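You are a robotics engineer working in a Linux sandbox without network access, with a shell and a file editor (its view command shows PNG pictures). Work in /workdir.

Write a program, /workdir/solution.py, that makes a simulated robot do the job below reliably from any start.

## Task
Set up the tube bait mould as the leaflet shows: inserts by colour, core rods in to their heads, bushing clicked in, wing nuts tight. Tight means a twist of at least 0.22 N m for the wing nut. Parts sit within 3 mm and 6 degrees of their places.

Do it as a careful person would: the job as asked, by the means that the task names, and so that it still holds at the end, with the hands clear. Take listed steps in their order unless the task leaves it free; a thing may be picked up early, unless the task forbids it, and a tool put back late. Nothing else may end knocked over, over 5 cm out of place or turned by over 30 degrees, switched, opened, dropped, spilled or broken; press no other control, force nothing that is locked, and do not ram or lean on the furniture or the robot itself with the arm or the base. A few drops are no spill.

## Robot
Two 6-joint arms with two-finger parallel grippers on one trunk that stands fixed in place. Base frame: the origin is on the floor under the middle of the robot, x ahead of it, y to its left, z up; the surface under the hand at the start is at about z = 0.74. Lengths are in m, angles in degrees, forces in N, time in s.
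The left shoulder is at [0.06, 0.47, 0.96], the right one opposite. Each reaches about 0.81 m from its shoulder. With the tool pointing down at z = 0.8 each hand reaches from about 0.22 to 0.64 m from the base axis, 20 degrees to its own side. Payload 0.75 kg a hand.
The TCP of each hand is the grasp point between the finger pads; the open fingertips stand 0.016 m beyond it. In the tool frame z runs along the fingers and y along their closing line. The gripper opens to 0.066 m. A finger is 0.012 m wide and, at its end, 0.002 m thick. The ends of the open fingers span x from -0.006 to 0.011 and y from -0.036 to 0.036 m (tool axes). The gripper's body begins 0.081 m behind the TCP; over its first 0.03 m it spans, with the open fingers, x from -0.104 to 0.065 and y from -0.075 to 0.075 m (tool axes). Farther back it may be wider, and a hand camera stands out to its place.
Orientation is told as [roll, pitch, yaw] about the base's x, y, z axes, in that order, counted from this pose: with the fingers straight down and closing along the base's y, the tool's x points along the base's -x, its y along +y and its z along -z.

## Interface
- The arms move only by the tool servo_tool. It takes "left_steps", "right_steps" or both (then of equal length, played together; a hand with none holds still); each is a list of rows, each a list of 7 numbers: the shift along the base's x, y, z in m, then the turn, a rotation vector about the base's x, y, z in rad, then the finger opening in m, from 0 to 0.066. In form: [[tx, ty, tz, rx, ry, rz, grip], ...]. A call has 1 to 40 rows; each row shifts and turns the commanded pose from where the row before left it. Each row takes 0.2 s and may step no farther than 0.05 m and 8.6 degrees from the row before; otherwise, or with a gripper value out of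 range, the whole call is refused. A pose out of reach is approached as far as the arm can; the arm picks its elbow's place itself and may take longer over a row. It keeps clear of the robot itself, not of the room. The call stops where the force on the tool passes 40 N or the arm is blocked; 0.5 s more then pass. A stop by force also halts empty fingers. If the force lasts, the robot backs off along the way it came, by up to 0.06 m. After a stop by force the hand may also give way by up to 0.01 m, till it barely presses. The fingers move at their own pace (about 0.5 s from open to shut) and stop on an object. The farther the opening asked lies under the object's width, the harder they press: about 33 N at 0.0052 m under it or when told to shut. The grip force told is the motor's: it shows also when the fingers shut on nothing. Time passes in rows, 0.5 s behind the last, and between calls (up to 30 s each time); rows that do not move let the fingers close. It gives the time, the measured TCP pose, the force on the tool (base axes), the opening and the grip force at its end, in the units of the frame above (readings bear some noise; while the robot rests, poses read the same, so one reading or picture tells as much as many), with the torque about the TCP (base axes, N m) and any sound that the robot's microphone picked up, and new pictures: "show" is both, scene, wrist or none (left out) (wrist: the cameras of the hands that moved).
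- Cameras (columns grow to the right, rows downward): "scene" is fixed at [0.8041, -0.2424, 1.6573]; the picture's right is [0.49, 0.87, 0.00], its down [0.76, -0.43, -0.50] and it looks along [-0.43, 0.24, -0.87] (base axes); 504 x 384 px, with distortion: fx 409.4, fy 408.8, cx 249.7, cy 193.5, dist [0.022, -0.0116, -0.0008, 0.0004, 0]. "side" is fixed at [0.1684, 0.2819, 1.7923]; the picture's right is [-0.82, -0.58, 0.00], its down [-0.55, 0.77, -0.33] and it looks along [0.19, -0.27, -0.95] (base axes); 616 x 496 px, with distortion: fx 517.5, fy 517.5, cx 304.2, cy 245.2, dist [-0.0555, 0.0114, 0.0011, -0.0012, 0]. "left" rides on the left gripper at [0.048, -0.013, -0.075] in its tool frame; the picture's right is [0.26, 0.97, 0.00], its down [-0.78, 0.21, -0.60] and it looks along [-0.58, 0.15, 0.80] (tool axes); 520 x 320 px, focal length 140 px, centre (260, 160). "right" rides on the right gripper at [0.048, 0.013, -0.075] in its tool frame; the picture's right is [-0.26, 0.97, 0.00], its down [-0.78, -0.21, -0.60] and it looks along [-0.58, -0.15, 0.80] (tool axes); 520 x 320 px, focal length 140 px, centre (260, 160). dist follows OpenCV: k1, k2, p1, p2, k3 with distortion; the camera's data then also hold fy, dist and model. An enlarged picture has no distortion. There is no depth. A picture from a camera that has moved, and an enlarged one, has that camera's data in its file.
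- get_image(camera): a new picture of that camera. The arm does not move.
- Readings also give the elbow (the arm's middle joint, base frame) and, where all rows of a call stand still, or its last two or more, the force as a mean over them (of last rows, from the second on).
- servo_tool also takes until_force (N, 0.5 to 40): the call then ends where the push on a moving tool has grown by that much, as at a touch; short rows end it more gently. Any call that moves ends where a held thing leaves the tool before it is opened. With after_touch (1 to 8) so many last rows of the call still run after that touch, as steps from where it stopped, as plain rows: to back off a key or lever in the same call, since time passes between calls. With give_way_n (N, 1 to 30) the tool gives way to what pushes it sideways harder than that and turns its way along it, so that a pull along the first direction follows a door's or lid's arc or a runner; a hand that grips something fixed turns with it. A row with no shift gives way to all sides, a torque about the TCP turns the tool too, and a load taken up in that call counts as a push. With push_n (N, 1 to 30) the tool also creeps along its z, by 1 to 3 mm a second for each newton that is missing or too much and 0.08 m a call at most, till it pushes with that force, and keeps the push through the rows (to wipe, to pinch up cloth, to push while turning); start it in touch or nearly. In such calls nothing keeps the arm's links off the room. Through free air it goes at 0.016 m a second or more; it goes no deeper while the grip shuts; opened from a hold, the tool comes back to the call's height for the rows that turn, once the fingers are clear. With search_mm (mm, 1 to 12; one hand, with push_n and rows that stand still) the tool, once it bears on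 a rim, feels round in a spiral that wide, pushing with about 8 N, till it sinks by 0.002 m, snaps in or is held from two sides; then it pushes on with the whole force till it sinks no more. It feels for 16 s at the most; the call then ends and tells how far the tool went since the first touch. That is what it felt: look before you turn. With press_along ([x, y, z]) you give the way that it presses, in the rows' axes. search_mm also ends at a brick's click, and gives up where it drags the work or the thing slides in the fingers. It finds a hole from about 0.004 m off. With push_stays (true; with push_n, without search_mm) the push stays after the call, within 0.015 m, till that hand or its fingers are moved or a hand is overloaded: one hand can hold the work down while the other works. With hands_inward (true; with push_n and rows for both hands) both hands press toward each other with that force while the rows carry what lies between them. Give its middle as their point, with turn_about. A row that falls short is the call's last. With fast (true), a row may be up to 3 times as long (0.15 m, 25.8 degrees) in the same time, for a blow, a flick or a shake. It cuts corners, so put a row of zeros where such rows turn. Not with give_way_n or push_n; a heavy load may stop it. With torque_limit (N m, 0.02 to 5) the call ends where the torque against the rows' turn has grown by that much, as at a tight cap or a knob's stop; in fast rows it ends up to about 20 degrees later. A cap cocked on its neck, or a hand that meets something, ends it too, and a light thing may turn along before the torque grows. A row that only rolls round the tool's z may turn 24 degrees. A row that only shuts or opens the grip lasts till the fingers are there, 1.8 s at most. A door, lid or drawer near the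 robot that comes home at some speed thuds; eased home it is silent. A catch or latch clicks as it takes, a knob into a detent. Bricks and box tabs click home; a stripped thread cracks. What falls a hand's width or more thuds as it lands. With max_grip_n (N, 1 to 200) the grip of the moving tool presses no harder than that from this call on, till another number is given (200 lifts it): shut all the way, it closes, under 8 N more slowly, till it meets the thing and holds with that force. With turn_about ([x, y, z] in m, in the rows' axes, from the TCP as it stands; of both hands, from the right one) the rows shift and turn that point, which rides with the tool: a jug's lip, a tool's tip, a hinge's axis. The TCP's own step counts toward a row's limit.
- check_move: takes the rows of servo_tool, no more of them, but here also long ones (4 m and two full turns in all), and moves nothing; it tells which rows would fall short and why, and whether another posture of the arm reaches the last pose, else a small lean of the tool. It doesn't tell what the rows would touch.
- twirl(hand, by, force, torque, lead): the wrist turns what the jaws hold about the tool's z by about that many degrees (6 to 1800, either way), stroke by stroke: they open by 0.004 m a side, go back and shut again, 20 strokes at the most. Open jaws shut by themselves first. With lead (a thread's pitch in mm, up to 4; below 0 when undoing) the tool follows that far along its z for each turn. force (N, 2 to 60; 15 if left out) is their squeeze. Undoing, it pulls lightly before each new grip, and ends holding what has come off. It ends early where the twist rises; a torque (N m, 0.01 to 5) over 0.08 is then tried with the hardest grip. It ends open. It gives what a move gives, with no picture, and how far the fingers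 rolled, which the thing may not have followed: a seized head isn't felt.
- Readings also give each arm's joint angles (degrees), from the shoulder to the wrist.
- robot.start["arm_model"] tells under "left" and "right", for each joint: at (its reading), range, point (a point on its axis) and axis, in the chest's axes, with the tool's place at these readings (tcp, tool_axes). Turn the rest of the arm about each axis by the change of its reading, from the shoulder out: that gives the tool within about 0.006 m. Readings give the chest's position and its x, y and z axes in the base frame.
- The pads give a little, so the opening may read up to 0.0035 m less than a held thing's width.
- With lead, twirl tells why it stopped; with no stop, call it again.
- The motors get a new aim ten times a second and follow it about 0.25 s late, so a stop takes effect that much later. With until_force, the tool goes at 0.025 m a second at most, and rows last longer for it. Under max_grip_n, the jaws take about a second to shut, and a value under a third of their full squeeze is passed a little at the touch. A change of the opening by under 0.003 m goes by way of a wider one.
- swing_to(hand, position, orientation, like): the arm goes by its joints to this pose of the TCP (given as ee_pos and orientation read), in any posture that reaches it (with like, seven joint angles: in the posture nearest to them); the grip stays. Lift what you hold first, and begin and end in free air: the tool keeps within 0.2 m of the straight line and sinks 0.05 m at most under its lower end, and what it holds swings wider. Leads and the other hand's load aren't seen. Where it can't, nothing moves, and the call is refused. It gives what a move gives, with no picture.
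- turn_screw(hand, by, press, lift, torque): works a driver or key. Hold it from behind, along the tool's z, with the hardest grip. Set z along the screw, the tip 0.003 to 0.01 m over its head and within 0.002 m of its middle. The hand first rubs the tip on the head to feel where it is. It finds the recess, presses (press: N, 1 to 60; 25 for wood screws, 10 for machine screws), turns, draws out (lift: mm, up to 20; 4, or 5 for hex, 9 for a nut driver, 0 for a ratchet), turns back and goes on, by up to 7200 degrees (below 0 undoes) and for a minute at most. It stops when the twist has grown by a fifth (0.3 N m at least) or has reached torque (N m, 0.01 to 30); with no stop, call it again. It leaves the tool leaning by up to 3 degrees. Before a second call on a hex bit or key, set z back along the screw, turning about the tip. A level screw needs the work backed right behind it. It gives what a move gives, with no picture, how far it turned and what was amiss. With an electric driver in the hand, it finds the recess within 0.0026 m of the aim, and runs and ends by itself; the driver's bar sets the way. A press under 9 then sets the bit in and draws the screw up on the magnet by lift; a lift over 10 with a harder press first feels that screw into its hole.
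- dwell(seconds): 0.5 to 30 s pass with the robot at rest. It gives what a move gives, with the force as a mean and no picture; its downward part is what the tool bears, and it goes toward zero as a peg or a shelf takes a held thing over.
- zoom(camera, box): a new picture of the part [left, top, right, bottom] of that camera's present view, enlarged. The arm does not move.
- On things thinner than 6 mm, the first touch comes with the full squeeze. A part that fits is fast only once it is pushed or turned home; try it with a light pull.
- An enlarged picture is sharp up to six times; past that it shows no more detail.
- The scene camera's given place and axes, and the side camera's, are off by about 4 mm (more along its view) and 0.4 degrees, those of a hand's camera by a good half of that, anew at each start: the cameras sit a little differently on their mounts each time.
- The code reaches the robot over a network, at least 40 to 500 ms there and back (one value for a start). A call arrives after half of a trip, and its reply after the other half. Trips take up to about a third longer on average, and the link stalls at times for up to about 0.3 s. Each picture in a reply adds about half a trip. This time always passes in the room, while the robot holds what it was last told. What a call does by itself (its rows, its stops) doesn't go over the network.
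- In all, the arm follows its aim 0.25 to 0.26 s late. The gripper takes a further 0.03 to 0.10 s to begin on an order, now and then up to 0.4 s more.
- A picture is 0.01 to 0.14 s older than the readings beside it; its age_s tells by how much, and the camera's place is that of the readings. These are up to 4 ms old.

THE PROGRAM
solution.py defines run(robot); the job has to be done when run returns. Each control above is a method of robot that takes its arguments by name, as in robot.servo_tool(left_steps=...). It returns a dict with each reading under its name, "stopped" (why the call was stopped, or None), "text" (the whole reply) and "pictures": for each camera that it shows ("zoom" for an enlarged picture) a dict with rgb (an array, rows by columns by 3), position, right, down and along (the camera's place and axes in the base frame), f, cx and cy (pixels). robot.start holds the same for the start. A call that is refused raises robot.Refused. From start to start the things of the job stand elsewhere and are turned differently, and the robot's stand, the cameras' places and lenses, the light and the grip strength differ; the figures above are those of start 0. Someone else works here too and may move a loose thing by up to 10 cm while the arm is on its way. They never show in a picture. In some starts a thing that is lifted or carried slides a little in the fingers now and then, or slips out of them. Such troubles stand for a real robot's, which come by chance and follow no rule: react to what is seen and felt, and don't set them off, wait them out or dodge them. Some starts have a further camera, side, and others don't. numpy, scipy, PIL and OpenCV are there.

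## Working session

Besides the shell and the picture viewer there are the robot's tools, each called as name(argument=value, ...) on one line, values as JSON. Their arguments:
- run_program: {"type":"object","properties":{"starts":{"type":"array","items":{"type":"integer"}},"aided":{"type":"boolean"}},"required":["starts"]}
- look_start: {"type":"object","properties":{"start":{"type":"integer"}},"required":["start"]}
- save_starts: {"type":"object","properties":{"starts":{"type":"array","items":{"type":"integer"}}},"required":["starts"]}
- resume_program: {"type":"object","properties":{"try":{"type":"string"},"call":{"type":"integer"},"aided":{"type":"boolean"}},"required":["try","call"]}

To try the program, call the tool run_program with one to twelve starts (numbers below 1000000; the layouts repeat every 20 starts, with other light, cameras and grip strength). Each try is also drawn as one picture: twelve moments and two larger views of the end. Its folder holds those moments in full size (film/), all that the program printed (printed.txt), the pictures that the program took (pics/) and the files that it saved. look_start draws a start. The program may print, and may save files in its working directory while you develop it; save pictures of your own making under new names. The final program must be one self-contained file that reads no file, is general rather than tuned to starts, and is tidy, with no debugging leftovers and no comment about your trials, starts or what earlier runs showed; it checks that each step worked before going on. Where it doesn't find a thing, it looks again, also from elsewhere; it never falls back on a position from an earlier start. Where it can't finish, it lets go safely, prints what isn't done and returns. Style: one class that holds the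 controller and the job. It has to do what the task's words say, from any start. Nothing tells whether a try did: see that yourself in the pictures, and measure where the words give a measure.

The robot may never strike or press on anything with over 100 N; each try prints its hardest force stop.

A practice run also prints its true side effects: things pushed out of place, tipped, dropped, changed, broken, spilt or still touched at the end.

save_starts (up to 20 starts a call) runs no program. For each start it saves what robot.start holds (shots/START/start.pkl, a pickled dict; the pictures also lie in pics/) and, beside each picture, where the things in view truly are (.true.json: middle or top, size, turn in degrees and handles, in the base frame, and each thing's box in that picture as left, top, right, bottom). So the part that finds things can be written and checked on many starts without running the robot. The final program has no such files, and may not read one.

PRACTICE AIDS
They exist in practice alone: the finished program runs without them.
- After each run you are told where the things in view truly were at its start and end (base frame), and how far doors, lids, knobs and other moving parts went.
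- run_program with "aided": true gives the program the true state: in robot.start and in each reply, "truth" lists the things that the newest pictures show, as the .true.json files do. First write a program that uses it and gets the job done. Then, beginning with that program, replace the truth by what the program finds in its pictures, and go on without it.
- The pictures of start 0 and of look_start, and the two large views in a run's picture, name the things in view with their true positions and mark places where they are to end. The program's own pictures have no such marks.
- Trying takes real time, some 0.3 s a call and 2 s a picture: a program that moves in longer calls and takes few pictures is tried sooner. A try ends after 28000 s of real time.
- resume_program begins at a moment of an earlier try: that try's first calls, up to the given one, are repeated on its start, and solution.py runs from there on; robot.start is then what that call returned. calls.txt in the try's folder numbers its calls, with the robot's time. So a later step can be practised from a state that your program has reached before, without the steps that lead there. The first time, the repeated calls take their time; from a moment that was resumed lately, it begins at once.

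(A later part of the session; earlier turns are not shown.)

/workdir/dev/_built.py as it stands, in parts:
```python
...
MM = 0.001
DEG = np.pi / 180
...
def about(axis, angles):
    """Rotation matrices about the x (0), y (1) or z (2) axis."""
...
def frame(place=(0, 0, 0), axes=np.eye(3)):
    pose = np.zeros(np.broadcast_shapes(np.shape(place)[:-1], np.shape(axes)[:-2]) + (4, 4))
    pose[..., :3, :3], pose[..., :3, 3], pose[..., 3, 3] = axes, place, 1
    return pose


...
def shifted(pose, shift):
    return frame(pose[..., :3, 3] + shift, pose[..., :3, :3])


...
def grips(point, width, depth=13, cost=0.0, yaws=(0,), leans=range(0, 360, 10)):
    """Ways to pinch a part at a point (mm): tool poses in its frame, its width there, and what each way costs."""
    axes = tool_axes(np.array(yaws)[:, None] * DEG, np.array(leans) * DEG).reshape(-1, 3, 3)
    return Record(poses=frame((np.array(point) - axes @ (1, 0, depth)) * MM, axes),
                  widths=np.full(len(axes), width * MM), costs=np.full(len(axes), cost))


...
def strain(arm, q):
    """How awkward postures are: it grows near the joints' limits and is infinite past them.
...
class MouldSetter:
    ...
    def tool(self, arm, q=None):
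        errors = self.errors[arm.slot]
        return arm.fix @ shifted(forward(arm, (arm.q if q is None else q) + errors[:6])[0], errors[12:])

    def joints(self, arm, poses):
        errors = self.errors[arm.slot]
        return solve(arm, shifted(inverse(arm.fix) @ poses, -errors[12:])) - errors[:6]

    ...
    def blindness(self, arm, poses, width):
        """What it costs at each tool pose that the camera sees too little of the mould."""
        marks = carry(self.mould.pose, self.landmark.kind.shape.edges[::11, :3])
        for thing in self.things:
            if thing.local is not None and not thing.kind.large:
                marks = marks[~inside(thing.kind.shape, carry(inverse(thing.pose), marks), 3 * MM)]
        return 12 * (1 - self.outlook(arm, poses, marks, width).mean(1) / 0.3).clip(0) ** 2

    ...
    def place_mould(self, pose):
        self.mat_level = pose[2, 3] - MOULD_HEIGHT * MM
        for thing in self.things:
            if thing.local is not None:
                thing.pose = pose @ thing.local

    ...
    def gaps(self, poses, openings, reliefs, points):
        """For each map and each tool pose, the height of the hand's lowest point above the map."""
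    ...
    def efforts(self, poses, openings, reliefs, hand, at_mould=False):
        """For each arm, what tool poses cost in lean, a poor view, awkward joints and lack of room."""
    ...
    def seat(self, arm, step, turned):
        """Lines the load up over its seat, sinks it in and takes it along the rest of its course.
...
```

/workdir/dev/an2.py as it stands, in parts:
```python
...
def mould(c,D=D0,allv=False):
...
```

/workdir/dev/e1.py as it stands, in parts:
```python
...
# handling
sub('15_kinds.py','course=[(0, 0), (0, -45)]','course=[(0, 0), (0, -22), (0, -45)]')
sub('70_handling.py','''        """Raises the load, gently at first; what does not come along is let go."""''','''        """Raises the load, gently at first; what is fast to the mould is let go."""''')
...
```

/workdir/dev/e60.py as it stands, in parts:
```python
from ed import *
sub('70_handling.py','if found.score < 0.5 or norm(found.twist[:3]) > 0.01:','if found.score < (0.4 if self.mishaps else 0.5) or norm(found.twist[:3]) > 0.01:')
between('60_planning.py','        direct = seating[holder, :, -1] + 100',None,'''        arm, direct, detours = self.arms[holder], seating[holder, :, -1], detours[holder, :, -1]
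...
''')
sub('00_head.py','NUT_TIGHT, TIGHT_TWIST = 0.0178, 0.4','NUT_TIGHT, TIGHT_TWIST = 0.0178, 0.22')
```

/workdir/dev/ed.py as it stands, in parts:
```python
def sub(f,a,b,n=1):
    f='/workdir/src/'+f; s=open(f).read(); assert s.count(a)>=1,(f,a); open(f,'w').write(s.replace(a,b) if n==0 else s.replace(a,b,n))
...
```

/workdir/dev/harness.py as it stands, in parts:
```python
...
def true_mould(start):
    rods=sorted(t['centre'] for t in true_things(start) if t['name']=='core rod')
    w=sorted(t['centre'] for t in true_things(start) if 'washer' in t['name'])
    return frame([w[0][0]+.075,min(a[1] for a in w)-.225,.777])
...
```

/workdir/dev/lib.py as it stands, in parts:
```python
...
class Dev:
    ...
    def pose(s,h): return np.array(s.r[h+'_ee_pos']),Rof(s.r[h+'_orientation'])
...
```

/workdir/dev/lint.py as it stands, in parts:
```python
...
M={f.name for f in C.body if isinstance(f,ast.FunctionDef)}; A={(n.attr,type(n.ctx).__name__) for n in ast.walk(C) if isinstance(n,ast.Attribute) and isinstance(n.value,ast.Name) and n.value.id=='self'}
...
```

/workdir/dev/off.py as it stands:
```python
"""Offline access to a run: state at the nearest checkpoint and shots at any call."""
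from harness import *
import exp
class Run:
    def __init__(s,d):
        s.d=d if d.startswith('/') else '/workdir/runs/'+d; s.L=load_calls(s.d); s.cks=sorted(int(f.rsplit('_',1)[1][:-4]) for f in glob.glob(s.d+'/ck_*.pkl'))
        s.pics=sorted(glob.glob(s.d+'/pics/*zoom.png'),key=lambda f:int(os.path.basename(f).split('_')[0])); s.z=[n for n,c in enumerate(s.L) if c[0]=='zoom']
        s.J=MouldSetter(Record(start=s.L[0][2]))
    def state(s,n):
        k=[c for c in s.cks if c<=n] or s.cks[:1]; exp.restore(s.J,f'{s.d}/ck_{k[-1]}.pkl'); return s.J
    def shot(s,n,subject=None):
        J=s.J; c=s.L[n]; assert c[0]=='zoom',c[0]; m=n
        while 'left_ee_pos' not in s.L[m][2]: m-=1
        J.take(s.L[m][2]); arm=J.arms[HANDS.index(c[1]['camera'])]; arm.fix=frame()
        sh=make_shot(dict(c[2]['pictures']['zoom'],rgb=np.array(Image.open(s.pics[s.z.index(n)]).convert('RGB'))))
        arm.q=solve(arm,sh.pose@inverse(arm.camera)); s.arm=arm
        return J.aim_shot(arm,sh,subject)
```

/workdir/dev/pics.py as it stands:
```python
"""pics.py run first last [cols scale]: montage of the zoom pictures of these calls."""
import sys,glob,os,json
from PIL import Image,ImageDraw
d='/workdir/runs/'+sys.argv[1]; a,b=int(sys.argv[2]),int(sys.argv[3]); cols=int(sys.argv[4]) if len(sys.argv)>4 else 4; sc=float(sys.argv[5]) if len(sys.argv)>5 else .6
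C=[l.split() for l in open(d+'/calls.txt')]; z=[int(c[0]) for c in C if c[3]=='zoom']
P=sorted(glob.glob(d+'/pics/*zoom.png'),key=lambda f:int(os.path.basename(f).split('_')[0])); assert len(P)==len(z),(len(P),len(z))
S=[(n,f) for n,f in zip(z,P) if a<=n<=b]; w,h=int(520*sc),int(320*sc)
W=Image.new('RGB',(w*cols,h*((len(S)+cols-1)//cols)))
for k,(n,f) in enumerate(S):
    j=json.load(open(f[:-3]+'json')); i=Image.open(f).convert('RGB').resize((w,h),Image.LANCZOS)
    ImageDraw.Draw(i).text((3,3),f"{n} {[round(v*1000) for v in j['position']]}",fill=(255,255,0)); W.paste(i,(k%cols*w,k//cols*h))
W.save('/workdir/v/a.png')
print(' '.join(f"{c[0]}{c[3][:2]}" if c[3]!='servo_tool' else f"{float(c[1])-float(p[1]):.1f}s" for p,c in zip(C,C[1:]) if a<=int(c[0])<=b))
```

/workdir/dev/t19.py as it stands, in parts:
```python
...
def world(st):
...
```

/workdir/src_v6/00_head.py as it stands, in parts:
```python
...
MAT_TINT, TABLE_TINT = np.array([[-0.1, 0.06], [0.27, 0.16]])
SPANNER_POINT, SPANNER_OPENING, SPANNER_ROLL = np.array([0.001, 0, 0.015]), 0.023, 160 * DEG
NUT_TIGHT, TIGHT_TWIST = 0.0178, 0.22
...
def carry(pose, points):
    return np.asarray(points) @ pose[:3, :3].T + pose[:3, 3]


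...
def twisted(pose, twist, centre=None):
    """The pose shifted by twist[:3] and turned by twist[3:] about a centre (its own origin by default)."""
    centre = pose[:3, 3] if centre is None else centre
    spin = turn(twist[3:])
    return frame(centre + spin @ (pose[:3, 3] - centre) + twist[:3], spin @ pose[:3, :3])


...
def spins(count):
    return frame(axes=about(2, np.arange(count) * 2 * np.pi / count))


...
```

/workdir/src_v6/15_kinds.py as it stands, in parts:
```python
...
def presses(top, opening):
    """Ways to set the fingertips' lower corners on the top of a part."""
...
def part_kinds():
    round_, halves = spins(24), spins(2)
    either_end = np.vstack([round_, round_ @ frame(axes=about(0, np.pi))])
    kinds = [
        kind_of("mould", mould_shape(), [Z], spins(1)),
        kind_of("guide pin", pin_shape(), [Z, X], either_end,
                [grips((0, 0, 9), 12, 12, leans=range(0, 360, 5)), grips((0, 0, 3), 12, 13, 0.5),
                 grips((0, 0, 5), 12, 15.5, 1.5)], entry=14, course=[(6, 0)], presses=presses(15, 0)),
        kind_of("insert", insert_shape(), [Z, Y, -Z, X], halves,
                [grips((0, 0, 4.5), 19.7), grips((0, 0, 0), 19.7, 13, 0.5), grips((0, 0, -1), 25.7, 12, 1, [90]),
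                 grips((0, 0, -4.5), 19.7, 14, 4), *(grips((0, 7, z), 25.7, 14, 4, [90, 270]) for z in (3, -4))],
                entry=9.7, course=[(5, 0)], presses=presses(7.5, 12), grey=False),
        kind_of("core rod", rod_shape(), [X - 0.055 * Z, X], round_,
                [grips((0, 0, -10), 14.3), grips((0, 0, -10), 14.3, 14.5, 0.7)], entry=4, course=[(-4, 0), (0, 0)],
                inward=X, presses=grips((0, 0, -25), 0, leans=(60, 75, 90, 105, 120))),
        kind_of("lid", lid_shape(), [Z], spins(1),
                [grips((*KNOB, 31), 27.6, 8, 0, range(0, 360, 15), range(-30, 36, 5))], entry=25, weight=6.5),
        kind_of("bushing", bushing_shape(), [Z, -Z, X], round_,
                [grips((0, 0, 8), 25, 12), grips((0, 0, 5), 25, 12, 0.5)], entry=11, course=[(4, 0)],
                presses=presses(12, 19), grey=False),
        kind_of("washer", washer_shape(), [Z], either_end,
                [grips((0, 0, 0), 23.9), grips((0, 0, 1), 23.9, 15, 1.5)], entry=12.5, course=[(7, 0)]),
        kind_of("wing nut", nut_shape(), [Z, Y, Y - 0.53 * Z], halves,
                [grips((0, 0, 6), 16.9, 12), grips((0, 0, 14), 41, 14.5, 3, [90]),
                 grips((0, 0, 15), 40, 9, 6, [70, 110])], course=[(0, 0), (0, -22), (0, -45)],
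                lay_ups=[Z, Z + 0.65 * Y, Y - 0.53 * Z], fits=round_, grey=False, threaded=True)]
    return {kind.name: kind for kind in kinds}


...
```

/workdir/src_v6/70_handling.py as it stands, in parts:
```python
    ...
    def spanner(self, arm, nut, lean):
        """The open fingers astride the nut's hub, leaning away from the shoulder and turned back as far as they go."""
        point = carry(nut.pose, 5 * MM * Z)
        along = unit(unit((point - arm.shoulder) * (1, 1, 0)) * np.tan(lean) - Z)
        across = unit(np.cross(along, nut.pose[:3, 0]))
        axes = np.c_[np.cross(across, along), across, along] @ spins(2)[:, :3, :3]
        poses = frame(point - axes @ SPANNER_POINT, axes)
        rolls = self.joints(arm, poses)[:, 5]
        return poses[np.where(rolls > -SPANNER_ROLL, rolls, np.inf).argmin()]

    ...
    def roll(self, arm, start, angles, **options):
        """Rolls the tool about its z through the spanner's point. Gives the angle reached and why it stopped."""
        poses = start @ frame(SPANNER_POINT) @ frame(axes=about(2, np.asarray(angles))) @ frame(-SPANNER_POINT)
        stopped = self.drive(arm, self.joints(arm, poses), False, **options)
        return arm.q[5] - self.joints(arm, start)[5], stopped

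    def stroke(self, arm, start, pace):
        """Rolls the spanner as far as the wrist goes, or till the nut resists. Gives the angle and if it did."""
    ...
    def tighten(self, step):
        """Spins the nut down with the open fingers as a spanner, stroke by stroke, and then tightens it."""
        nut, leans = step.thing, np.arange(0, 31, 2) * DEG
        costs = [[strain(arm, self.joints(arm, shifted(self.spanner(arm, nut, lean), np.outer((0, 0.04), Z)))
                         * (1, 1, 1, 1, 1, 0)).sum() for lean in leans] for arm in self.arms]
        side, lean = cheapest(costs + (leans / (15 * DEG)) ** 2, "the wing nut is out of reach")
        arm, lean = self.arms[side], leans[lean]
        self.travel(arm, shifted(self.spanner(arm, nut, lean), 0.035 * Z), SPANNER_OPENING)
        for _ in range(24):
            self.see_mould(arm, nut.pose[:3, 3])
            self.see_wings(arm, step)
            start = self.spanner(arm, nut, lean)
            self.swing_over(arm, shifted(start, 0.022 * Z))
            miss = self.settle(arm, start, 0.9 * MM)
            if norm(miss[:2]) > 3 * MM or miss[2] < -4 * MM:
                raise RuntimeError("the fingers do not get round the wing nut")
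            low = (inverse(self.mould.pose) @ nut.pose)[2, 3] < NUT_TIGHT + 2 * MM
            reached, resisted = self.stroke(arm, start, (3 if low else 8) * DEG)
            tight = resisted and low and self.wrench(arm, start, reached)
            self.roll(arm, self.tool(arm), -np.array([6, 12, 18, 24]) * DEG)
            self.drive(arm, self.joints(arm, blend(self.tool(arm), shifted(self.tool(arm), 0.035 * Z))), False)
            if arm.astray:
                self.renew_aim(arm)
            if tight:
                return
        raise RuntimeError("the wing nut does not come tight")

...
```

```bash
cd /workdir; grep -n -A22 "^def hand_points" src/10_shapes.py; grep -n -A10 "^def finger_shape" src/10_shapes.py; grep -n -A8 -E "^def (lid|bushing|nut)_shape" src/10_shapes.py; grep -n -E "^[A-Z_, ]+ = " src/10_shapes.py
```

```text
197:def hand_points(step):
198-    """Points on the hand in the tool's frame, each with the side to which it moves as the fingers open."""
199-    pad = lattice((-6, 0, 6), (0, 2), (10, 15.5)) * MM
200-    finger = np.vstack([pad] + [skin(body, step * k) for k, body in enumerate(finger_shape(1).bodies, 1)])
201-    palm = np.vstack([skin(body + 4 * MM * np.sign(body - body.mean(0)), 4 * step) for body in palm_shape().bodies])
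202-    return np.vstack([np.c_[finger * (1, side, 1), np.full(len(finger), side)] for side in (-1, 1)]
203-                     + [np.c_[palm, np.zeros(len(palm))]])
204-
181:def finger_shape(side):
182-    """One finger in the tool's frame, its tip in the plane y = 0."""
183-    tip = ((-2, 8, 0, 16.5), (-2, 8, 1.7, 16.5))
184-    middle = ((-16, 17.5, 4.4, -30), (-14, 19, 22, -30))
185-    root = ((-18, 22, 5, -46), (-23, 33, 24, -42), (-22, 32, 27, -55), (-15, 25, 0, -80), (-15, 25, 28, -80))
186-    bodies = [np.array([(x, y * side, z) for *xs, y, z in rows for x in xs], float)
187-              for rows in (tip + middle, middle + root)]
188-    return shape(bodies)
189-
190-
191-def palm_shape():
120:def lid_shape():
121-    """From the middle of its underside."""
122-    top, knob = LID_HEIGHT, ((13.7, 23.2), (13.8, 38.8), (10.6, 41.6))
123-    edges = [block_edges((-50.1, 50.1), (-100.1, 100.1), (0, top), 3), ring((*SPRUE, top), 8.1)]
124-    edges += [ring((*at, top), 6.0) for at in PIN_HOLES] + [ring((*at, top), 4.5) for at in STUDS]
125-    edges += [ring((*KNOB, z), r, 2.5) for r, z in knob]
126-    bodies = [lattice((-50, 50), (-100, 100), (0, top)), drum([(7, top), (7, 24)], KNOB), drum(knob, KNOB)]
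127-    return shape(bodies, edges, [(*KNOB, 13.8, 24, 38)])
128-
--
159:def bushing_shape():
160-    """From the underside of its collar."""
161-    rims = ((12.2, 12), (8.5, 12), (7.4, 11.9), (12.3, 2.4), (12.4, 0), (7.4, -11))
162-    bodies = [drum([(12.4, 0), (12.5, 11.5), (12.2, 12)]), drum([(7.4, -11), (8, -10), (8, 0)])]
163-    return shape(bodies, [ring((0, 0, z), r) for r, z in rims], [(0, 0, 12.4, 0, 11.5), (0, 0, 8, -10, 0)])
164-
165-
166-def washer_shape():
167-    edges = [ring((0, 0, z * side), r) for r, z in ((11.93, 2.1), (5.15, 2.5)) for side in (-1, 1)]
--
171:def nut_shape():
172-    """From the middle of its underside, the wings along x."""
173-    wing = [(8.1, 2.6), (13.5, 3.8), (20.3, 11.4), (20.6, 13.9), (19.9, 19.6), (17.4, 21.4), (13.8, 21.4), (7.5, 11.7)]
174-    hub = ((8.45, 0), (8.45, 9.25), (7, 10.9))
175-    bodies = [drum(hub)] + [np.array([(x * s, y, z) for x, z in wing for y in (-1.95, 1.95)]) for s in (-1, 1)]
176-    edges = [ring((0, 0, z), r, 1.2) for r, z in (*hub, (4.65, 10.9))]
177-    edges += [chain([(x * s, y, z) for x, z in wing]) for s in (-1, 1) for y in (-1.95, 1.95)]
178-    return shape(bodies, edges, [(0, 0, 8.45, 0, 9.25)])
179-
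89:POCKET_X, POCKET_DEPTH, POCKET_PITCH = -27.0, 10.0, 28.0
90:PIN_HOLES = ((-35.0, -85.0), (35.0, 85.0))
91:STUDS = ((0.0, -85.0), (0.0, 85.0))
92:SPRUE, KNOB = (34.0, 0.0), (-3.0, 0.0)
93:MOULD_HEIGHT, LID_HEIGHT, STUD_HEIGHT, MAT_HEIGHT = 26.0, 12.5, 25.0, 11.0
```

```bash
cd /workdir/dev; cat > t56.py <<'E'
from off import *
R=Run('037_start174'); J=R.state(728); step=J.steps[13]; K=step.kind; t=step.thing
print(R.L[0][2]['arm_model']['left']['range'], mm(J.mould.pose[:3,3]))
reliefs=J.reliefs(t)
leans=[*range(-70,-34,5),*range(35,71,5)]; yaws=np.arange(-12,13,3)
G=grips((0,0,8),25,12,leans=leans)
for a,arm in enumerate(J.arms):
    for g,l in enumerate(leans):
        P=J.mould.pose@step.seat@K.course[0]@frame(axes=about(2,(yaws+180*(l<0))*DEG))@G.poses[g]
        q=J.joints(arm,P); s=strain(arm,q)+strain(arm,J.joints(arm,shifted(P,.05*Z))); gap=J.gaps(P,.029,reliefs[:1],J.hand)[0]
        print(arm.name[0],f'{l:3d}',' '.join(f'{x:4.1f}/{y/MM:3.0f}' for x,y in zip(s,gap)),(q[4]/DEG).round().astype(int),J.blindness(arm,shifted(P,.025*Z),.012)[4].round(1))
E
python t56.py
```

```text
[[-175.0, 175.0], [-104.0, 70.0], [0.0, 0.0], [2.0, 178.0], [-175.0, 175.0], [-105.0, 126.0], [-175.0, 175.0]] [536.6   2.3 777.5]
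l -70  0.5/-21  0.6/-21  0.8/-21  inf/-21  inf/-21  inf/-21  inf/-21  inf/-21  inf/-25 [-57  68  50  88  52  69] 4.2
l -65  0.2/-17  0.3/-17  0.5/-17  0.9/-11  inf/-11  inf/-11  inf/-17  inf/-17  inf/-17 [-57  67  50  80  50  76] 3.3
l -60  0.1/-15  0.2/-15  0.4/-14  0.8/  1  inf/  1  inf/  1  inf/-14  inf/-14  inf/-15 [-56  66  48  72  49  84] 3.3
l -55  0.1/-13  0.2/-13  0.4/-11  0.9/  4  1.8/  4  inf/  4  inf/-10  inf/-11  inf/-13 [-55  66  45  63  49  92] 3.3
l -50  0.1/-10  0.3/ -8  0.7/ -8  1.4/  4  inf/  4  inf/  4  inf/ -7  inf/ -8  inf/-10 [-54  66  41  54  51 100] 1.8
l -45  0.4/ -8  0.8/ -5  1.4/ -4  2.4/  5  inf/  5  inf/  5  inf/ -4  inf/ -5  inf/ -8 [-54  68  36  46  54 109] 0.4
l -40  1.2/ -6  2.0/ -3  3.1/  1  inf/  5  inf/  5  inf/  5  inf/ -1  inf/ -3  inf/ -3 [-52  71  27  38  60 117] 0.0
l -35  3.6/ -0  inf/ -0  inf/  5  inf/  5  inf/  5  inf/  5  inf/  3  inf/  2  inf/ -0 [-51  78  11  30  70 125] 0.0
l  35  4.0/  0  inf/  4  inf/  4  inf/  4  inf/  4  inf/  4  inf/  4  inf/  3  inf/  0 [-51  78  11  30  70 -55] 0.0
l  40  1.4/ -2  2.2/ -2  3.4/  4  inf/  4  inf/  4  inf/  4  inf/  4  inf/ -2  inf/ -2 [-52  71  25  37  61 -62] 0.0
l  45  0.5/ -8  0.9/ -5  1.5/  4  2.6/  4  inf/  4  inf/  4  inf/  2  inf/ -5  inf/ -8 [-53  68  35  45  55 -71] 0.0
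l  50  0.1/-11  0.3/ -8  0.7/ -1  1.4/  4  inf/  4  inf/  4  inf/ -1  inf/ -8  inf/-10 [-54  66  41  54  51 -79] 0.0
l  55  0.1/-14  0.2/-11  0.4/ -4  0.9/  4  1.9/  4  inf/  4  inf/ -4  inf/-11  inf/-14 [-55  66  45  63  49 -88] 0.0
l  60  0.1/-16  0.2/-14  0.4/ -9  0.8/  4  1.6/  4  inf/  4  inf/ -7  inf/-14  inf/-16 [-56  66  48  72  49 -96] 0.0
l  65  0.2/-19  0.3/-17  0.5/-12  0.9/  4  inf/  4  inf/  4  inf/-12  inf/-17  inf/-19 [ -57   67   49   80   50 -104] 0.0
l  70  0.5/-21  0.6/-20  0.8/-17  1.2/  0  inf/  0  inf/  0  inf/-15  inf/-20  inf/-21 [ -57   68   50   88   52 -110] 0.0
r -70  inf/-21  inf/-21  inf/-21  inf/-21  inf/-21  inf/-21  0.9/-21  0.7/-21  0.5/-25 [ 57  69  49 -87  53 -70] 6.4
r -65  inf/-17  inf/-17  inf/-17  inf/-11  inf/-11  1.1/-11  0.6/-17  0.4/-17  0.3/-17 [ 56  68  48 -79  51 -77] 5.2
r -60  inf/-15  inf/-15  inf/-14  inf/  1  inf/  1  1.1/  1  0.5/-14  0.3/-14  0.2/-15 [ 55  67  46 -71  51 -85] 5.2
r -55  inf/-13  inf/-13  inf/-11  inf/  4  inf/  4  1.3/  4  0.6/-10  0.3/-11  0.1/-13 [ 54  67  43 -62  51 -93] 4.2
r -50  inf/-10  inf/ -8  inf/ -8  inf/  4  inf/  4  1.9/  4  1.0/ -7  0.5/ -8  0.2/-10 [  54   68   39  -53   53 -102] 2.5
r -45  inf/ -8  inf/ -5  inf/ -4  inf/  5  inf/  5  inf/  5  1.9/ -4  1.1/ -5  0.6/ -8 [  53   69   32  -44   57 -110] 1.8
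r -40  inf/ -6  inf/ -3  inf/  1  inf/  5  inf/  5  inf/  5  inf/ -1  2.7/ -3  1.8/ -3 [  52   74   20  -36   64 -119] 0.0
r -35  inf/ -0  inf/ -0  inf/  5  inf/  5  inf/  5  inf/  5  inf/  3  inf/  2  inf/ -0 [  51   78   11  -30   71 -125] 0.0
r  35  inf/  0  inf/  4  inf/  4  inf/  4  inf/  4  inf/  4  inf/  4  inf/  3  inf/  0 [ 50  77  11 -30  71  55] 0.0
r  40  inf/ -2  inf/ -2  inf/  4  inf/  4  inf/  4  inf/  4  inf/  4  3.0/ -2  2.0/ -2 [ 51  75  18 -35  65  60] 0.0
r  45  inf/ -8  inf/ -5  inf/  4  inf/  4  inf/  4  inf/  4  2.1/  2  1.2/ -5  0.7/ -8 [ 53  70  31 -44  57  69] 0.0
r  50  inf/-11  inf/ -8  inf/ -1  inf/  4  inf/  4  2.0/  4  1.1/ -1  0.5/ -8  0.2/-10 [ 53  68  38 -53  53  78] 0.0
r  55  inf/-14  inf/-11  inf/ -4  inf/  4  inf/  4  1.3/  4  0.6/ -4  0.3/-11  0.1/-14 [ 54  67  43 -62  51  87] 0.0
r  60  inf/-16  inf/-14  inf/ -9  inf/  4  inf/  4  1.1/  4  0.5/ -7  0.3/-14  0.2/-16 [ 55  67  46 -70  51  95] 0.0
r  65  inf/-19  inf/-17  inf/-12  inf/  4  inf/  4  1.1/  4  0.6/-12  0.4/-17  0.3/-19 [ 56  68  48 -79  51 103] 0.0
r  70  inf/-21  inf/-20  inf/-17  inf/  0  inf/  0  inf/  0  0.9/-15  0.6/-20  0.5/-21 [ 56  69  49 -87  53 110] 0.0
```

```bash
cd /workdir; diff solution.py dev/solution_039.py && echo same; cat dev/t19.py; cd dev; python - <<'E'
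from harness import *
print(sorted({tuple(true_mould(s)[:2,3].round(3).tolist()) for s in range(20)}))
print([(s,tuple(true_mould(s)[:2,3].round(3).tolist())) for s in range(20)])
E
```

```text
same
from harness import *
def world(st):
    J=MouldSetter(Record(start=pickle.load(open(f'/workdir/shots/{st}/start.pkl','rb')))); K=J.kinds
    M=true_mould(st); m=M[:3,3]; J.mould.pose=M; J.things=[J.mould]
    J.mat=np.array([[-.195,-.4],[.145,-.4],[.145,.4],[-.195,.4]])+m[:2]
    J.bare=((GROUND>J.mat[0])&(GROUND<J.mat[2])).all(2).astype(np.uint8)
    def clear(c,h): J.bare[(np.abs(GROUND-c[:2])<h).all(2)]=0
    clear(m,(.062,.11)); clear(m+[-.095,.14,0],(.04,.02)); clear(m+[.04,-.266,0],(.045,.1)); clear(m+[.05,.29,0],(.06,.11))
    L={}
    for t in true_things(st):
        n=t['name']; c=np.array(t['centre']); k=K[[x for x in K if x.split()[-1] in n and x!='mould'][0]]; A=about(2,(t['yaw']+90)*DEG)
        if k.name=='core rod': A=about(1,np.pi/2)
        elif t['tilt']>3: A=A@about(TILT.get(st,0),t['tilt']*DEG*SG.get(st,1))
        x=Record(kind=k,pose=frame(c-A@k.shape.middle,A),local=None,sure=True,name=n); J.things.append(x); L.setdefault(k.name,[]).append(x)
        if not k.large and k.name!='core rod': clear(c,.016)
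    for o in([-.075,.335,-.019],[.085,.14,-.019]):
        x=Record(kind=K['wing nut'],pose=frame(m+o),local=None,sure=True); J.things.append(x); L.setdefault('wing nut',[]).append(x); clear(m+o,.02)
    for n,v in L.items():
        S=[s for s in J.steps if s.kind.name==n]
        if n=='insert': v=[[x for x in v if c in x.name][0] for c in('red','gold','green','blue','purple')]
        else: v.sort(key=lambda x:x.pose[1,3]); S.sort(key=lambda s:s.seat[1,3])
        for s,x in zip(S,v): s.thing=x
    return J
TILT={4:1}; SG={}
def desc(T): return f'{np.arcsin(-T[2,0])/DEG:.0f}'+(f'/t{np.arcsin(T[2,1])/DEG:.0f}' if abs(T[2,1])>.05 else '')
if __name__=='__main__':
  for st in map(int,sys.argv[1:]):
    J=world(st); out=[]; n=0
    for s in J.steps:
        t=s.thing; o=s.kind.name.split()[-1]+':'
        try:
          for i in range(5):
            m=J.plan(s); t.pose=levelled(t.kind,t.pose); T=t.pose@m.hold; o+=m.arm.name[0].upper()+desc(T)
            t.held=inverse(m.hold); t.width=m.width; t.tries=0; m.arm.load=t; n+=1
            m=J.plan(s); m.arm.load=None
            if m.place is None:
                t.pose=J.mould.pose@s.seat@m.turned; t.local=s.seat; o+='>'+desc(t.pose@inverse(t.held)); break
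            t.pose=m.place; o+='_'+desc(t.pose@inverse(t.held))+','
        except RuntimeError as e:
            o+='!!!'+str(e)
            for a in J.arms: a.load=None
        out.append(o)
    print(st,n,' '.join(out),flush=True)
[(0.435, 0.0), (0.435, 0.05), (0.485, 0.05), (0.485, 0.1), (0.535, 0.0), (0.535, 0.05)]
[(0, (0.485, 0.05)), (1, (0.435, 0.0)), (2, (0.535, 0.0)), (3, (0.485, 0.1)), (4, (0.485, 0.05)), (5, (0.485, 0.05)), (6, (0.535, 0.0)), (7, (0.435, 0.05)), (8, (0.435, 0.0)), (9, (0.535, 0.05)), (10, (0.435, 0.0)), (11, (0.535, 0.0)), (12, (0.485, 0.05)), (13, (0.435, 0.0)), (14, (0.535, 0.0)), (15, (0.435, 0.0)), (16, (0.435, 0.0)), (17, (0.435, 0.0)), (18, (0.435, 0.05)), (19, (0.435, 0.0))]
```

```bash
cd /workdir; python dev/pics.py 040_start229 880 1180 10 0.3 | cut -c1-100
```

```text
1.1s 0.9s 1.0s 1.1s 1.3s 1.3s 1.6s 2.0s 2.2s 889zo 890zo 6.5s 892zo 893zo 5.8s 895zo 1.7s 1.0s 1.5s 
```

View /workdir/v/a.png

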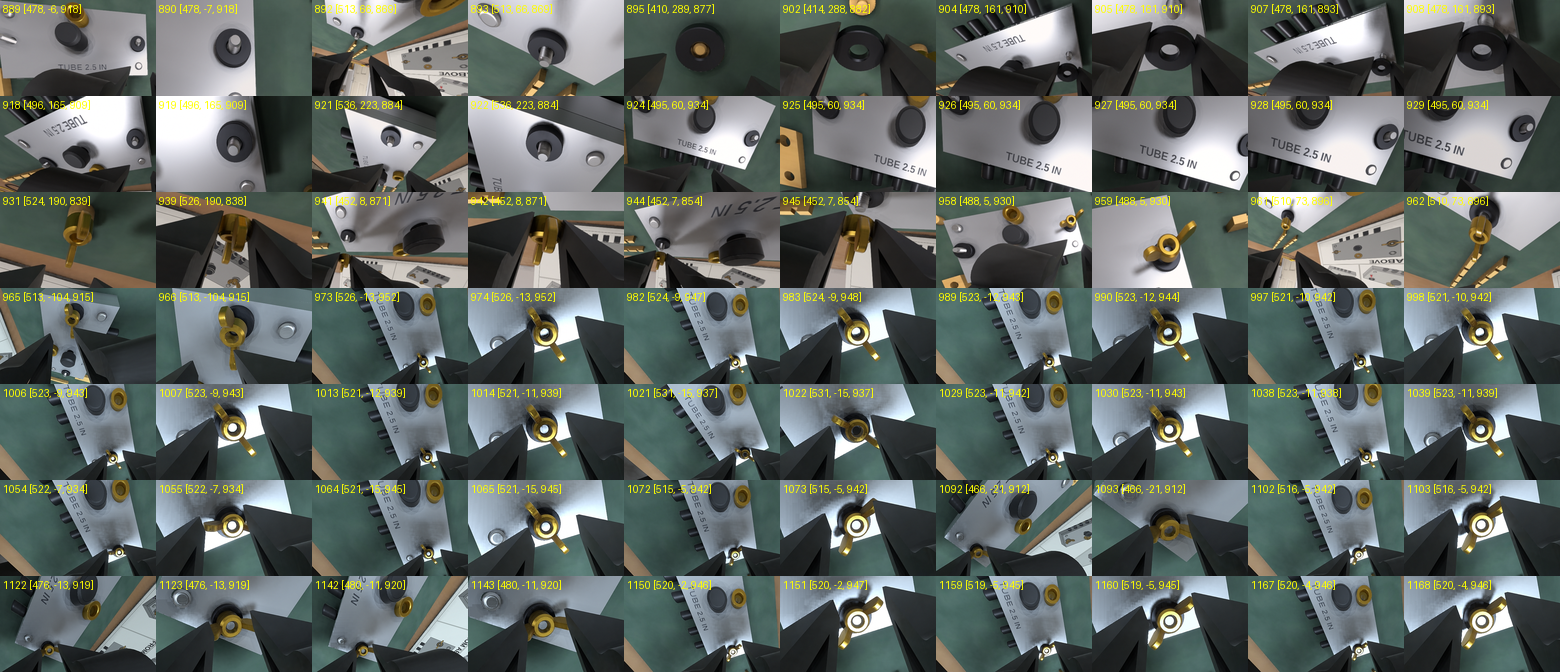

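```bash
cd /workdir; python dev/pics.py 040_start229 1060 1300 8 0.38
```

```text
6.7s 6.6s 1.5s 1.7s 1064zo 1065zo 6.6s 1.8s 8.5s 8.5s 1.6s 1.7s 1072zo 1073zo 4.9s 1.7s 6.4s 1.1s 1.1s 1.2s 1.1s 1.2s 1.1s 0.9s 1.2s 1.1s 1.2s 1.1s 1.2s 1.5s 1.8s 1091sw 1092zo 1093zo 3.4s 1.8s 1.0s 1.1s 7.6s 6.4s 1.5s 1.8s 1102zo 1103zo 4.7s 1.7s 5.8s 1.3s 1.1s 1.2s 1.1s 1.2s 1.1s 1.2s 1.2s 1.1s 1.2s 1.2s 1.1s 1.5s 1.7s 1121sw 1122zo 1123zo 3.3s 1.8s 5.7s 1.2s 1.2s 1.1s 1.2s 1.2s 1.1s 1.2s 1.2s 1.1s 1.2s 1.1s 1.2s 1.3s 1.7s 1141sw 1142zo 1143zo 3.5s 1.8s 6.3s 6.4s 1.7s 1.7s 1150zo 1151zo 4.6s 1.7s 1.0s 6.9s 5.6s 1.6s 1.7s 1159zo 1160zo 4.6s 1.8s 5.7s 5.7s 1.6s 1.7s 1167zo 1168zo 4.6s 1.7s 6.2s 1.2s 1.1s 1.2s 1.1s 1.2s 1.1s 1.2s 1.1s 1.2s 1.1s 1.2s 1.1s 1.7s 1.2s 1186sw 1187zo 1188zo 3.2s 1.3s 1.2s 1.1s 2.0s 1.3s 1195zo 1196zo 2.1s 1198zo 1199zo 3.7s 1201zo 1202zo 4.2s 1204zo 1.8s 1.5s 1.7s 1.5s 1.0s 1.7s 1.0s 1.5s 2.0s 6.8s 1215zo 1216zo 6.0s 1218zo 1219zo 3.1s 1221zo 1222zo 1.6s 1.7s 6.0s 1.1s 1.2s 1.2s 1.1s 1.2s 1.1s 1.2s 1.1s 1.2s 1.2s 1.1s 1.2s 1.6s 1.7s 1240zo 1241zo 3.1s 1.6s 1.6s 1.9s 1.9s 1247sw 1.4s 1249zo 1250zo 1.7s 1.6s 2.1s 1.5s 2.1s 1.1s 1257sw 1.8s 1259zo 1260zo 1.6s 1.2s 1.0s 0.9s 7.2s 1.1s 1.2s 1.1s 1.2s 1.2s 1.1s 1.2s 1.2s 1.8s 1.8s 1276sw 6.1s 3.2s 1279zo 1.6s 1.5s 1.6s 1.3s 1.8s 1285zo 4.0s 1287zo 1288zo 1.9s 0.9s 1.0s 1292zo 1293zo 1.4s 0.9s 1.0s 0.9s 1.4s 2.5s 2.8s
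```

View /workdir/v/a.png

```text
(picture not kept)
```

```bash
cd /workdir; diff solution.py dev/solution_039.py && echo same; ls -d runs/*start129 runs/*start149 runs/*start189 runs/*start131 runs/*start191; for r in $(ls -d runs/*start129 runs/*start149); do echo == $r; grep -v "stopped: None | stops so far" $r/log.txt | awk '/DONE 15/{f=1} f' | awk '/DONE 16/{exit} 1' | grep -E "roll|wings|mould|PRINT|settle" | tail -22 | sed -E 's/^\[[0-9]+\] +//; s/roll ([-0-9]+) ([-0-9]+) q6 [-0-9]+ tq /r\1\/\2:/' | tr '\n' ' ' | cut -c1-1500; echo; done
```

```text
same
runs/033_start129
runs/033_start131
runs/034_start149
runs/038_start189
runs/038_start191
== runs/033_start129
r150/150:-0.04  wings 35 [ -0.7 -84.6  17. ] 0.79 r150/150:0.05  wings 35 [ -0.7 -84.5  17.1] 0.79 r150/150:0.09  wings 35 [ -0.5 -84.5  17. ] 0.8 r150/150:-0.01  wings 35 [ -0.7 -84.6  17.1] 0.79 r150/150:0.01  PRINT Trying again: the wing nut does not come tight. wings 36 [ -0.7 -84.5  17.6] 0.77 r151/151:-0.05  wings 35 [ -0.7 -84.5  17.2] 0.79 r150/150:0.06  wings 35 [ -0.7 -84.6  17. ] 0.78 r150/55:-0.03 stopped in row 15 (right hand): the torq r56/56:0.08  r58/57:0.15  r59/57:0.23  r61/59:0.22  r62/61:0.29  r64/61:0.46  

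== runs/034_start149
mould right 2.7 0.83 188 [537.7  47.1 777.1] -0.67 wings 118 [ -1.  -84.5  22.3] 0.76 r234/233:0.03  wings 103 [ -0.9 -84.4  21.7] 0.73 r220/219:-0.0  wings 103 [ -0.9 -84.3  21.2] 0.75 r220/220:0.06  wings 110 [ -0.8 -84.2  20.6] 0.78 r226/226:0.05  wings 105 [ -0.8 -84.2  20. ] 0.78 r222/221:0.19  wings 126 [ -0.9 -84.3  19.3] 0.78 settle left [ 0.4 -0.3  1.5] calls 2 r242/241:0.16  wings 118 [ -0.8 -84.3  19.2] 0.74 r234/232:0.24  wings 126 [ -0.9 -84.3  18.9] 0.71 r242/241:0.02  wings 25 [ -0.6 -84.2  17.9] 0.8 r319/62:0.06 stopped in row 14 (right hand): the torq r63/62:0.23  r65/62:0.45  
```

```bash
cd /workdir/dev; cat > e61.py <<'E'
from ed import *
sub('15_kinds.py','presses=presses(12, 19), grey=False),','fits=spins(120), presses=presses(12, 19), grey=False),')
sub('00_head.py','SPANNER_POINT, SPANNER_OPENING, SPANNER_ROLL = np.array([0.001, 0, 0.015]), 0.023, 160 * DEG','SPANNER_POINT, SPANNER_ROLL = np.array([0.001, 0, 0.01]), 160 * DEG\nSPANNER_LOOSE, SPANNER_SNUG = 0.023, 0.019')
sub('70_handling.py','point = carry(nut.pose, 5 * MM * Z)','point = carry(nut.pose, (0.02 - SPANNER_POINT[2]) * Z)')
sub('70_handling.py','0.035 * Z), SPANNER_OPENING)','0.035 * Z), SPANNER_LOOSE)')
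sub('70_handling.py','''            reached, resisted = self.stroke(''','''            arm.grip = SPANNER_SNUG if low else SPANNER_LOOSE
            reached, resisted = self.stroke(''')
sub('70_handling.py','''            self.roll(arm, self.tool(arm), -np.array''','''            arm.grip = SPANNER_LOOSE
            self.roll(arm, self.tool(arm), -np.array''')
E
python e61.py; python -c "import core"; python lint.py | grep -v "unused local"; cat core.py
cat > t57.py <<'E'
from t19 import *
rng=np.random.default_rng(int(sys.argv[1]))
for st in map(int,sys.argv[2:]):
    J=world(st); M=J.mould.pose.copy(); J.mould.local=frame(); out={}
    for i,s in enumerate(J.steps):
        t=s.thing; K=s.kind; best=[]; pr=[]
        if i in (3,5,8,10): n=0
        else: n=8
        for k in range(n):
            J.place_mould(twisted(M,np.r_[rng.uniform(-.004,.016),rng.normal()*.006,0,0,0,rng.normal()*2*DEG]))
            for a in J.arms: J.errors[a.slot][:6]=rng.normal(size=6)*np.array([.8,.8,.8,2.5,2.5,2.5])*DEG
            R=J.reliefs(t)
            C=np.max([J.efforts((J.mould.pose@s.seat@c@K.fits)[:,None]@K.grips.poses,K.grips.widths+4*MM,R,J.hand) for c in K.course],0)
            best.append(int(np.isfinite(C.min(1)).sum()))
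            if K.presses:
                C=J.efforts(J.mould.pose@(s.seat@K.symmetries[:24])[:,None]@K.presses.poses,K.presses.widths,R,J.hand); pr.append(int(np.isfinite(C).sum()))
        J.place_mould(M); t.local=s.seat; t.pose=M@s.seat
        if n: print(st,i,K.name,best,pr,flush=True)
E
(python t57.py 0 14 > /tmp/a1 &  python t57.py 1 9 > /tmp/a2; wait); cat /tmp/a1 /tmp/a2
```

```text
unused globals {'run'}
missing attrs set() unused {'run', '__init__'}
long lines [] 1914
"""Loads the pieces of the program for development."""
import glob,pickle,sys,os,time,traceback
SRC=os.environ.get('SRC','/workdir/src')
_src=''.join(open(f).read() for f in sorted(glob.glob(SRC+'/*.py')))
open('/workdir/dev/_built.py','w').write(_src) if os.getcwd().startswith('/workdir/dev') else None
import linecache
linecache.cache['built']=(len(_src),None,_src.splitlines(True),'built')
exec(compile(_src,'built','exec'))
from PIL import Image
np.set_printoptions(precision=4,suppress=True,linewidth=200)
def overlay(shot,items,crop=None,k=2,size=None,dot=14):
    im=cv2.resize(shot.rgb,None,fx=k,fy=k,interpolation=cv2.INTER_CUBIC)
    allp=[]
    for model,pose in items:
        e=visible_edges(shot,model,pose)
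        if len(e)==0: continue
        uv=pixels(shot,carry(pose,e[:,:3])); allp.append(uv)
        for p in uv: cv2.circle(im,(int(p[0]*k*16-8),int(p[1]*k*16-8)),dot,(255,0,255),-1,cv2.LINE_AA,4)
    if crop and allp:
        uv=np.vstack(allp)*k; c=(uv.min(0)+uv.max(0))/2; r=np.ptp(uv,axis=0).max()*.6+8
        im=cv2.resize(cv2.getRectSubPix(im,(int(2*r),int(2*r)),tuple(map(float,c))),(crop,crop),interpolation=cv2.INTER_AREA)
    return im
def grid(ims,cols,f='/workdir/v/a.png'):
    h=max(i.shape[0] for i in ims);w=max(i.shape[1] for i in ims)
    W=np.zeros((h*((len(ims)+cols-1)//cols),w*cols,3),np.uint8)
    for k,i in enumerate(ims): W[k//cols*h:k//cols*h+i.shape[0],k%cols*w:k%cols*w+i.shape[1]]=i
    Image.fromarray(W).save(f)
def mm(v): return np.round(np.asarray(v)*1000,1)
def tw(t): return f'{mm(t[:3])}mm {np.round(t[3:]/DEG,2)}deg'
14 0 guide pin [76, 78, 76, 71, 76, 76, 84, 76] [113, 129, 114, 81, 119, 92, 122, 100]
14 1 guide pin [40, 40, 40, 38, 39, 38, 40, 40] [41, 41, 37, 35, 40, 32, 45, 41]
14 2 insert [22, 21, 20, 23, 21, 19, 21, 22] [8, 6, 8, 8, 8, 6, 6, 8]
14 4 insert [32, 40, 38, 36, 44, 34, 36, 36] [6, 8, 8, 6, 8, 6, 6, 6]
14 6 insert [18, 19, 25, 16, 20, 22, 21, 21] [6, 6, 8, 6, 8, 8, 8, 8]
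14 7 core rod [49, 52, 49, 48, 53, 48, 50, 52] [15, 16, 16, 15, 16, 14, 15, 16]
14 9 core rod [51, 54, 54, 54, 50, 54, 51, 50] [14, 15, 15, 16, 14, 15, 13, 14]
14 11 core rod [44, 43, 43, 46, 44, 46, 40, 40] [16, 16, 16, 16, 16, 16, 15, 14]
14 12 lid [56, 53, 53, 44, 49, 57, 60, 46] []
14 13 bushing [20, 13, 10, 23, 13, 14, 10, 15] [13, 12, 8, 16, 8, 11, 8, 10]
14 14 washer [58, 64, 64, 52, 64, 64, 72, 60] []
14 15 washer [64, 64, 62, 64, 72, 58, 64, 64] []
14 16 wing nut [45, 49, 44, 44, 47, 42, 44, 44] []
14 17 wing nut [47, 41, 46, 50, 40, 46, 43, 44] []
9 0 guide pin [79, 79, 81, 79, 88, 79, 88, 79] [71, 78, 84, 78, 92, 78, 83, 83]
9 1 guide pin [43, 50, 50, 52, 50, 52, 50, 52] [47, 60, 59, 81, 56, 74, 61, 71]
9 2 insert [26, 26, 26, 26, 26, 26, 26, 26] [10, 10, 10, 10, 10, 10, 10, 10]
9 4 insert [39, 27, 30, 35, 39, 32, 37, 39] [8, 6, 7, 8, 8, 8, 6, 8]
9 6 insert [27, 31, 18, 18, 24, 27, 25, 26] [8, 9, 4, 6, 8, 8, 8, 8]
9 7 core rod [36, 36, 32, 32, 36, 36, 32, 35] [15, 16, 15, 14, 14, 16, 15, 16]
9 9 core rod [52, 51, 49, 47, 48, 52, 47, 51] [16, 16, 16, 14, 14, 16, 15, 16]
9 11 core rod [54, 54, 50, 54, 54, 46, 50, 49] [16, 17, 14, 15, 16, 13, 14, 14]
9 12 lid [54, 72, 64, 61, 57, 59, 57, 78] []
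9 13 bushing [15, 15, 17, 19, 15, 15, 15, 15] [12, 15, 18, 22, 14, 16, 16, 18]
9 14 washer [65, 72, 64, 72, 72, 64, 68, 72] []
9 15 washer [52, 52, 52, 52, 52, 52, 52, 52] []
9 16 wing nut [45, 43, 50, 50, 31, 43, 45, 52] []
9 17 wing nut [52, 52, 52, 52, 52, 52, 52, 52] []
```

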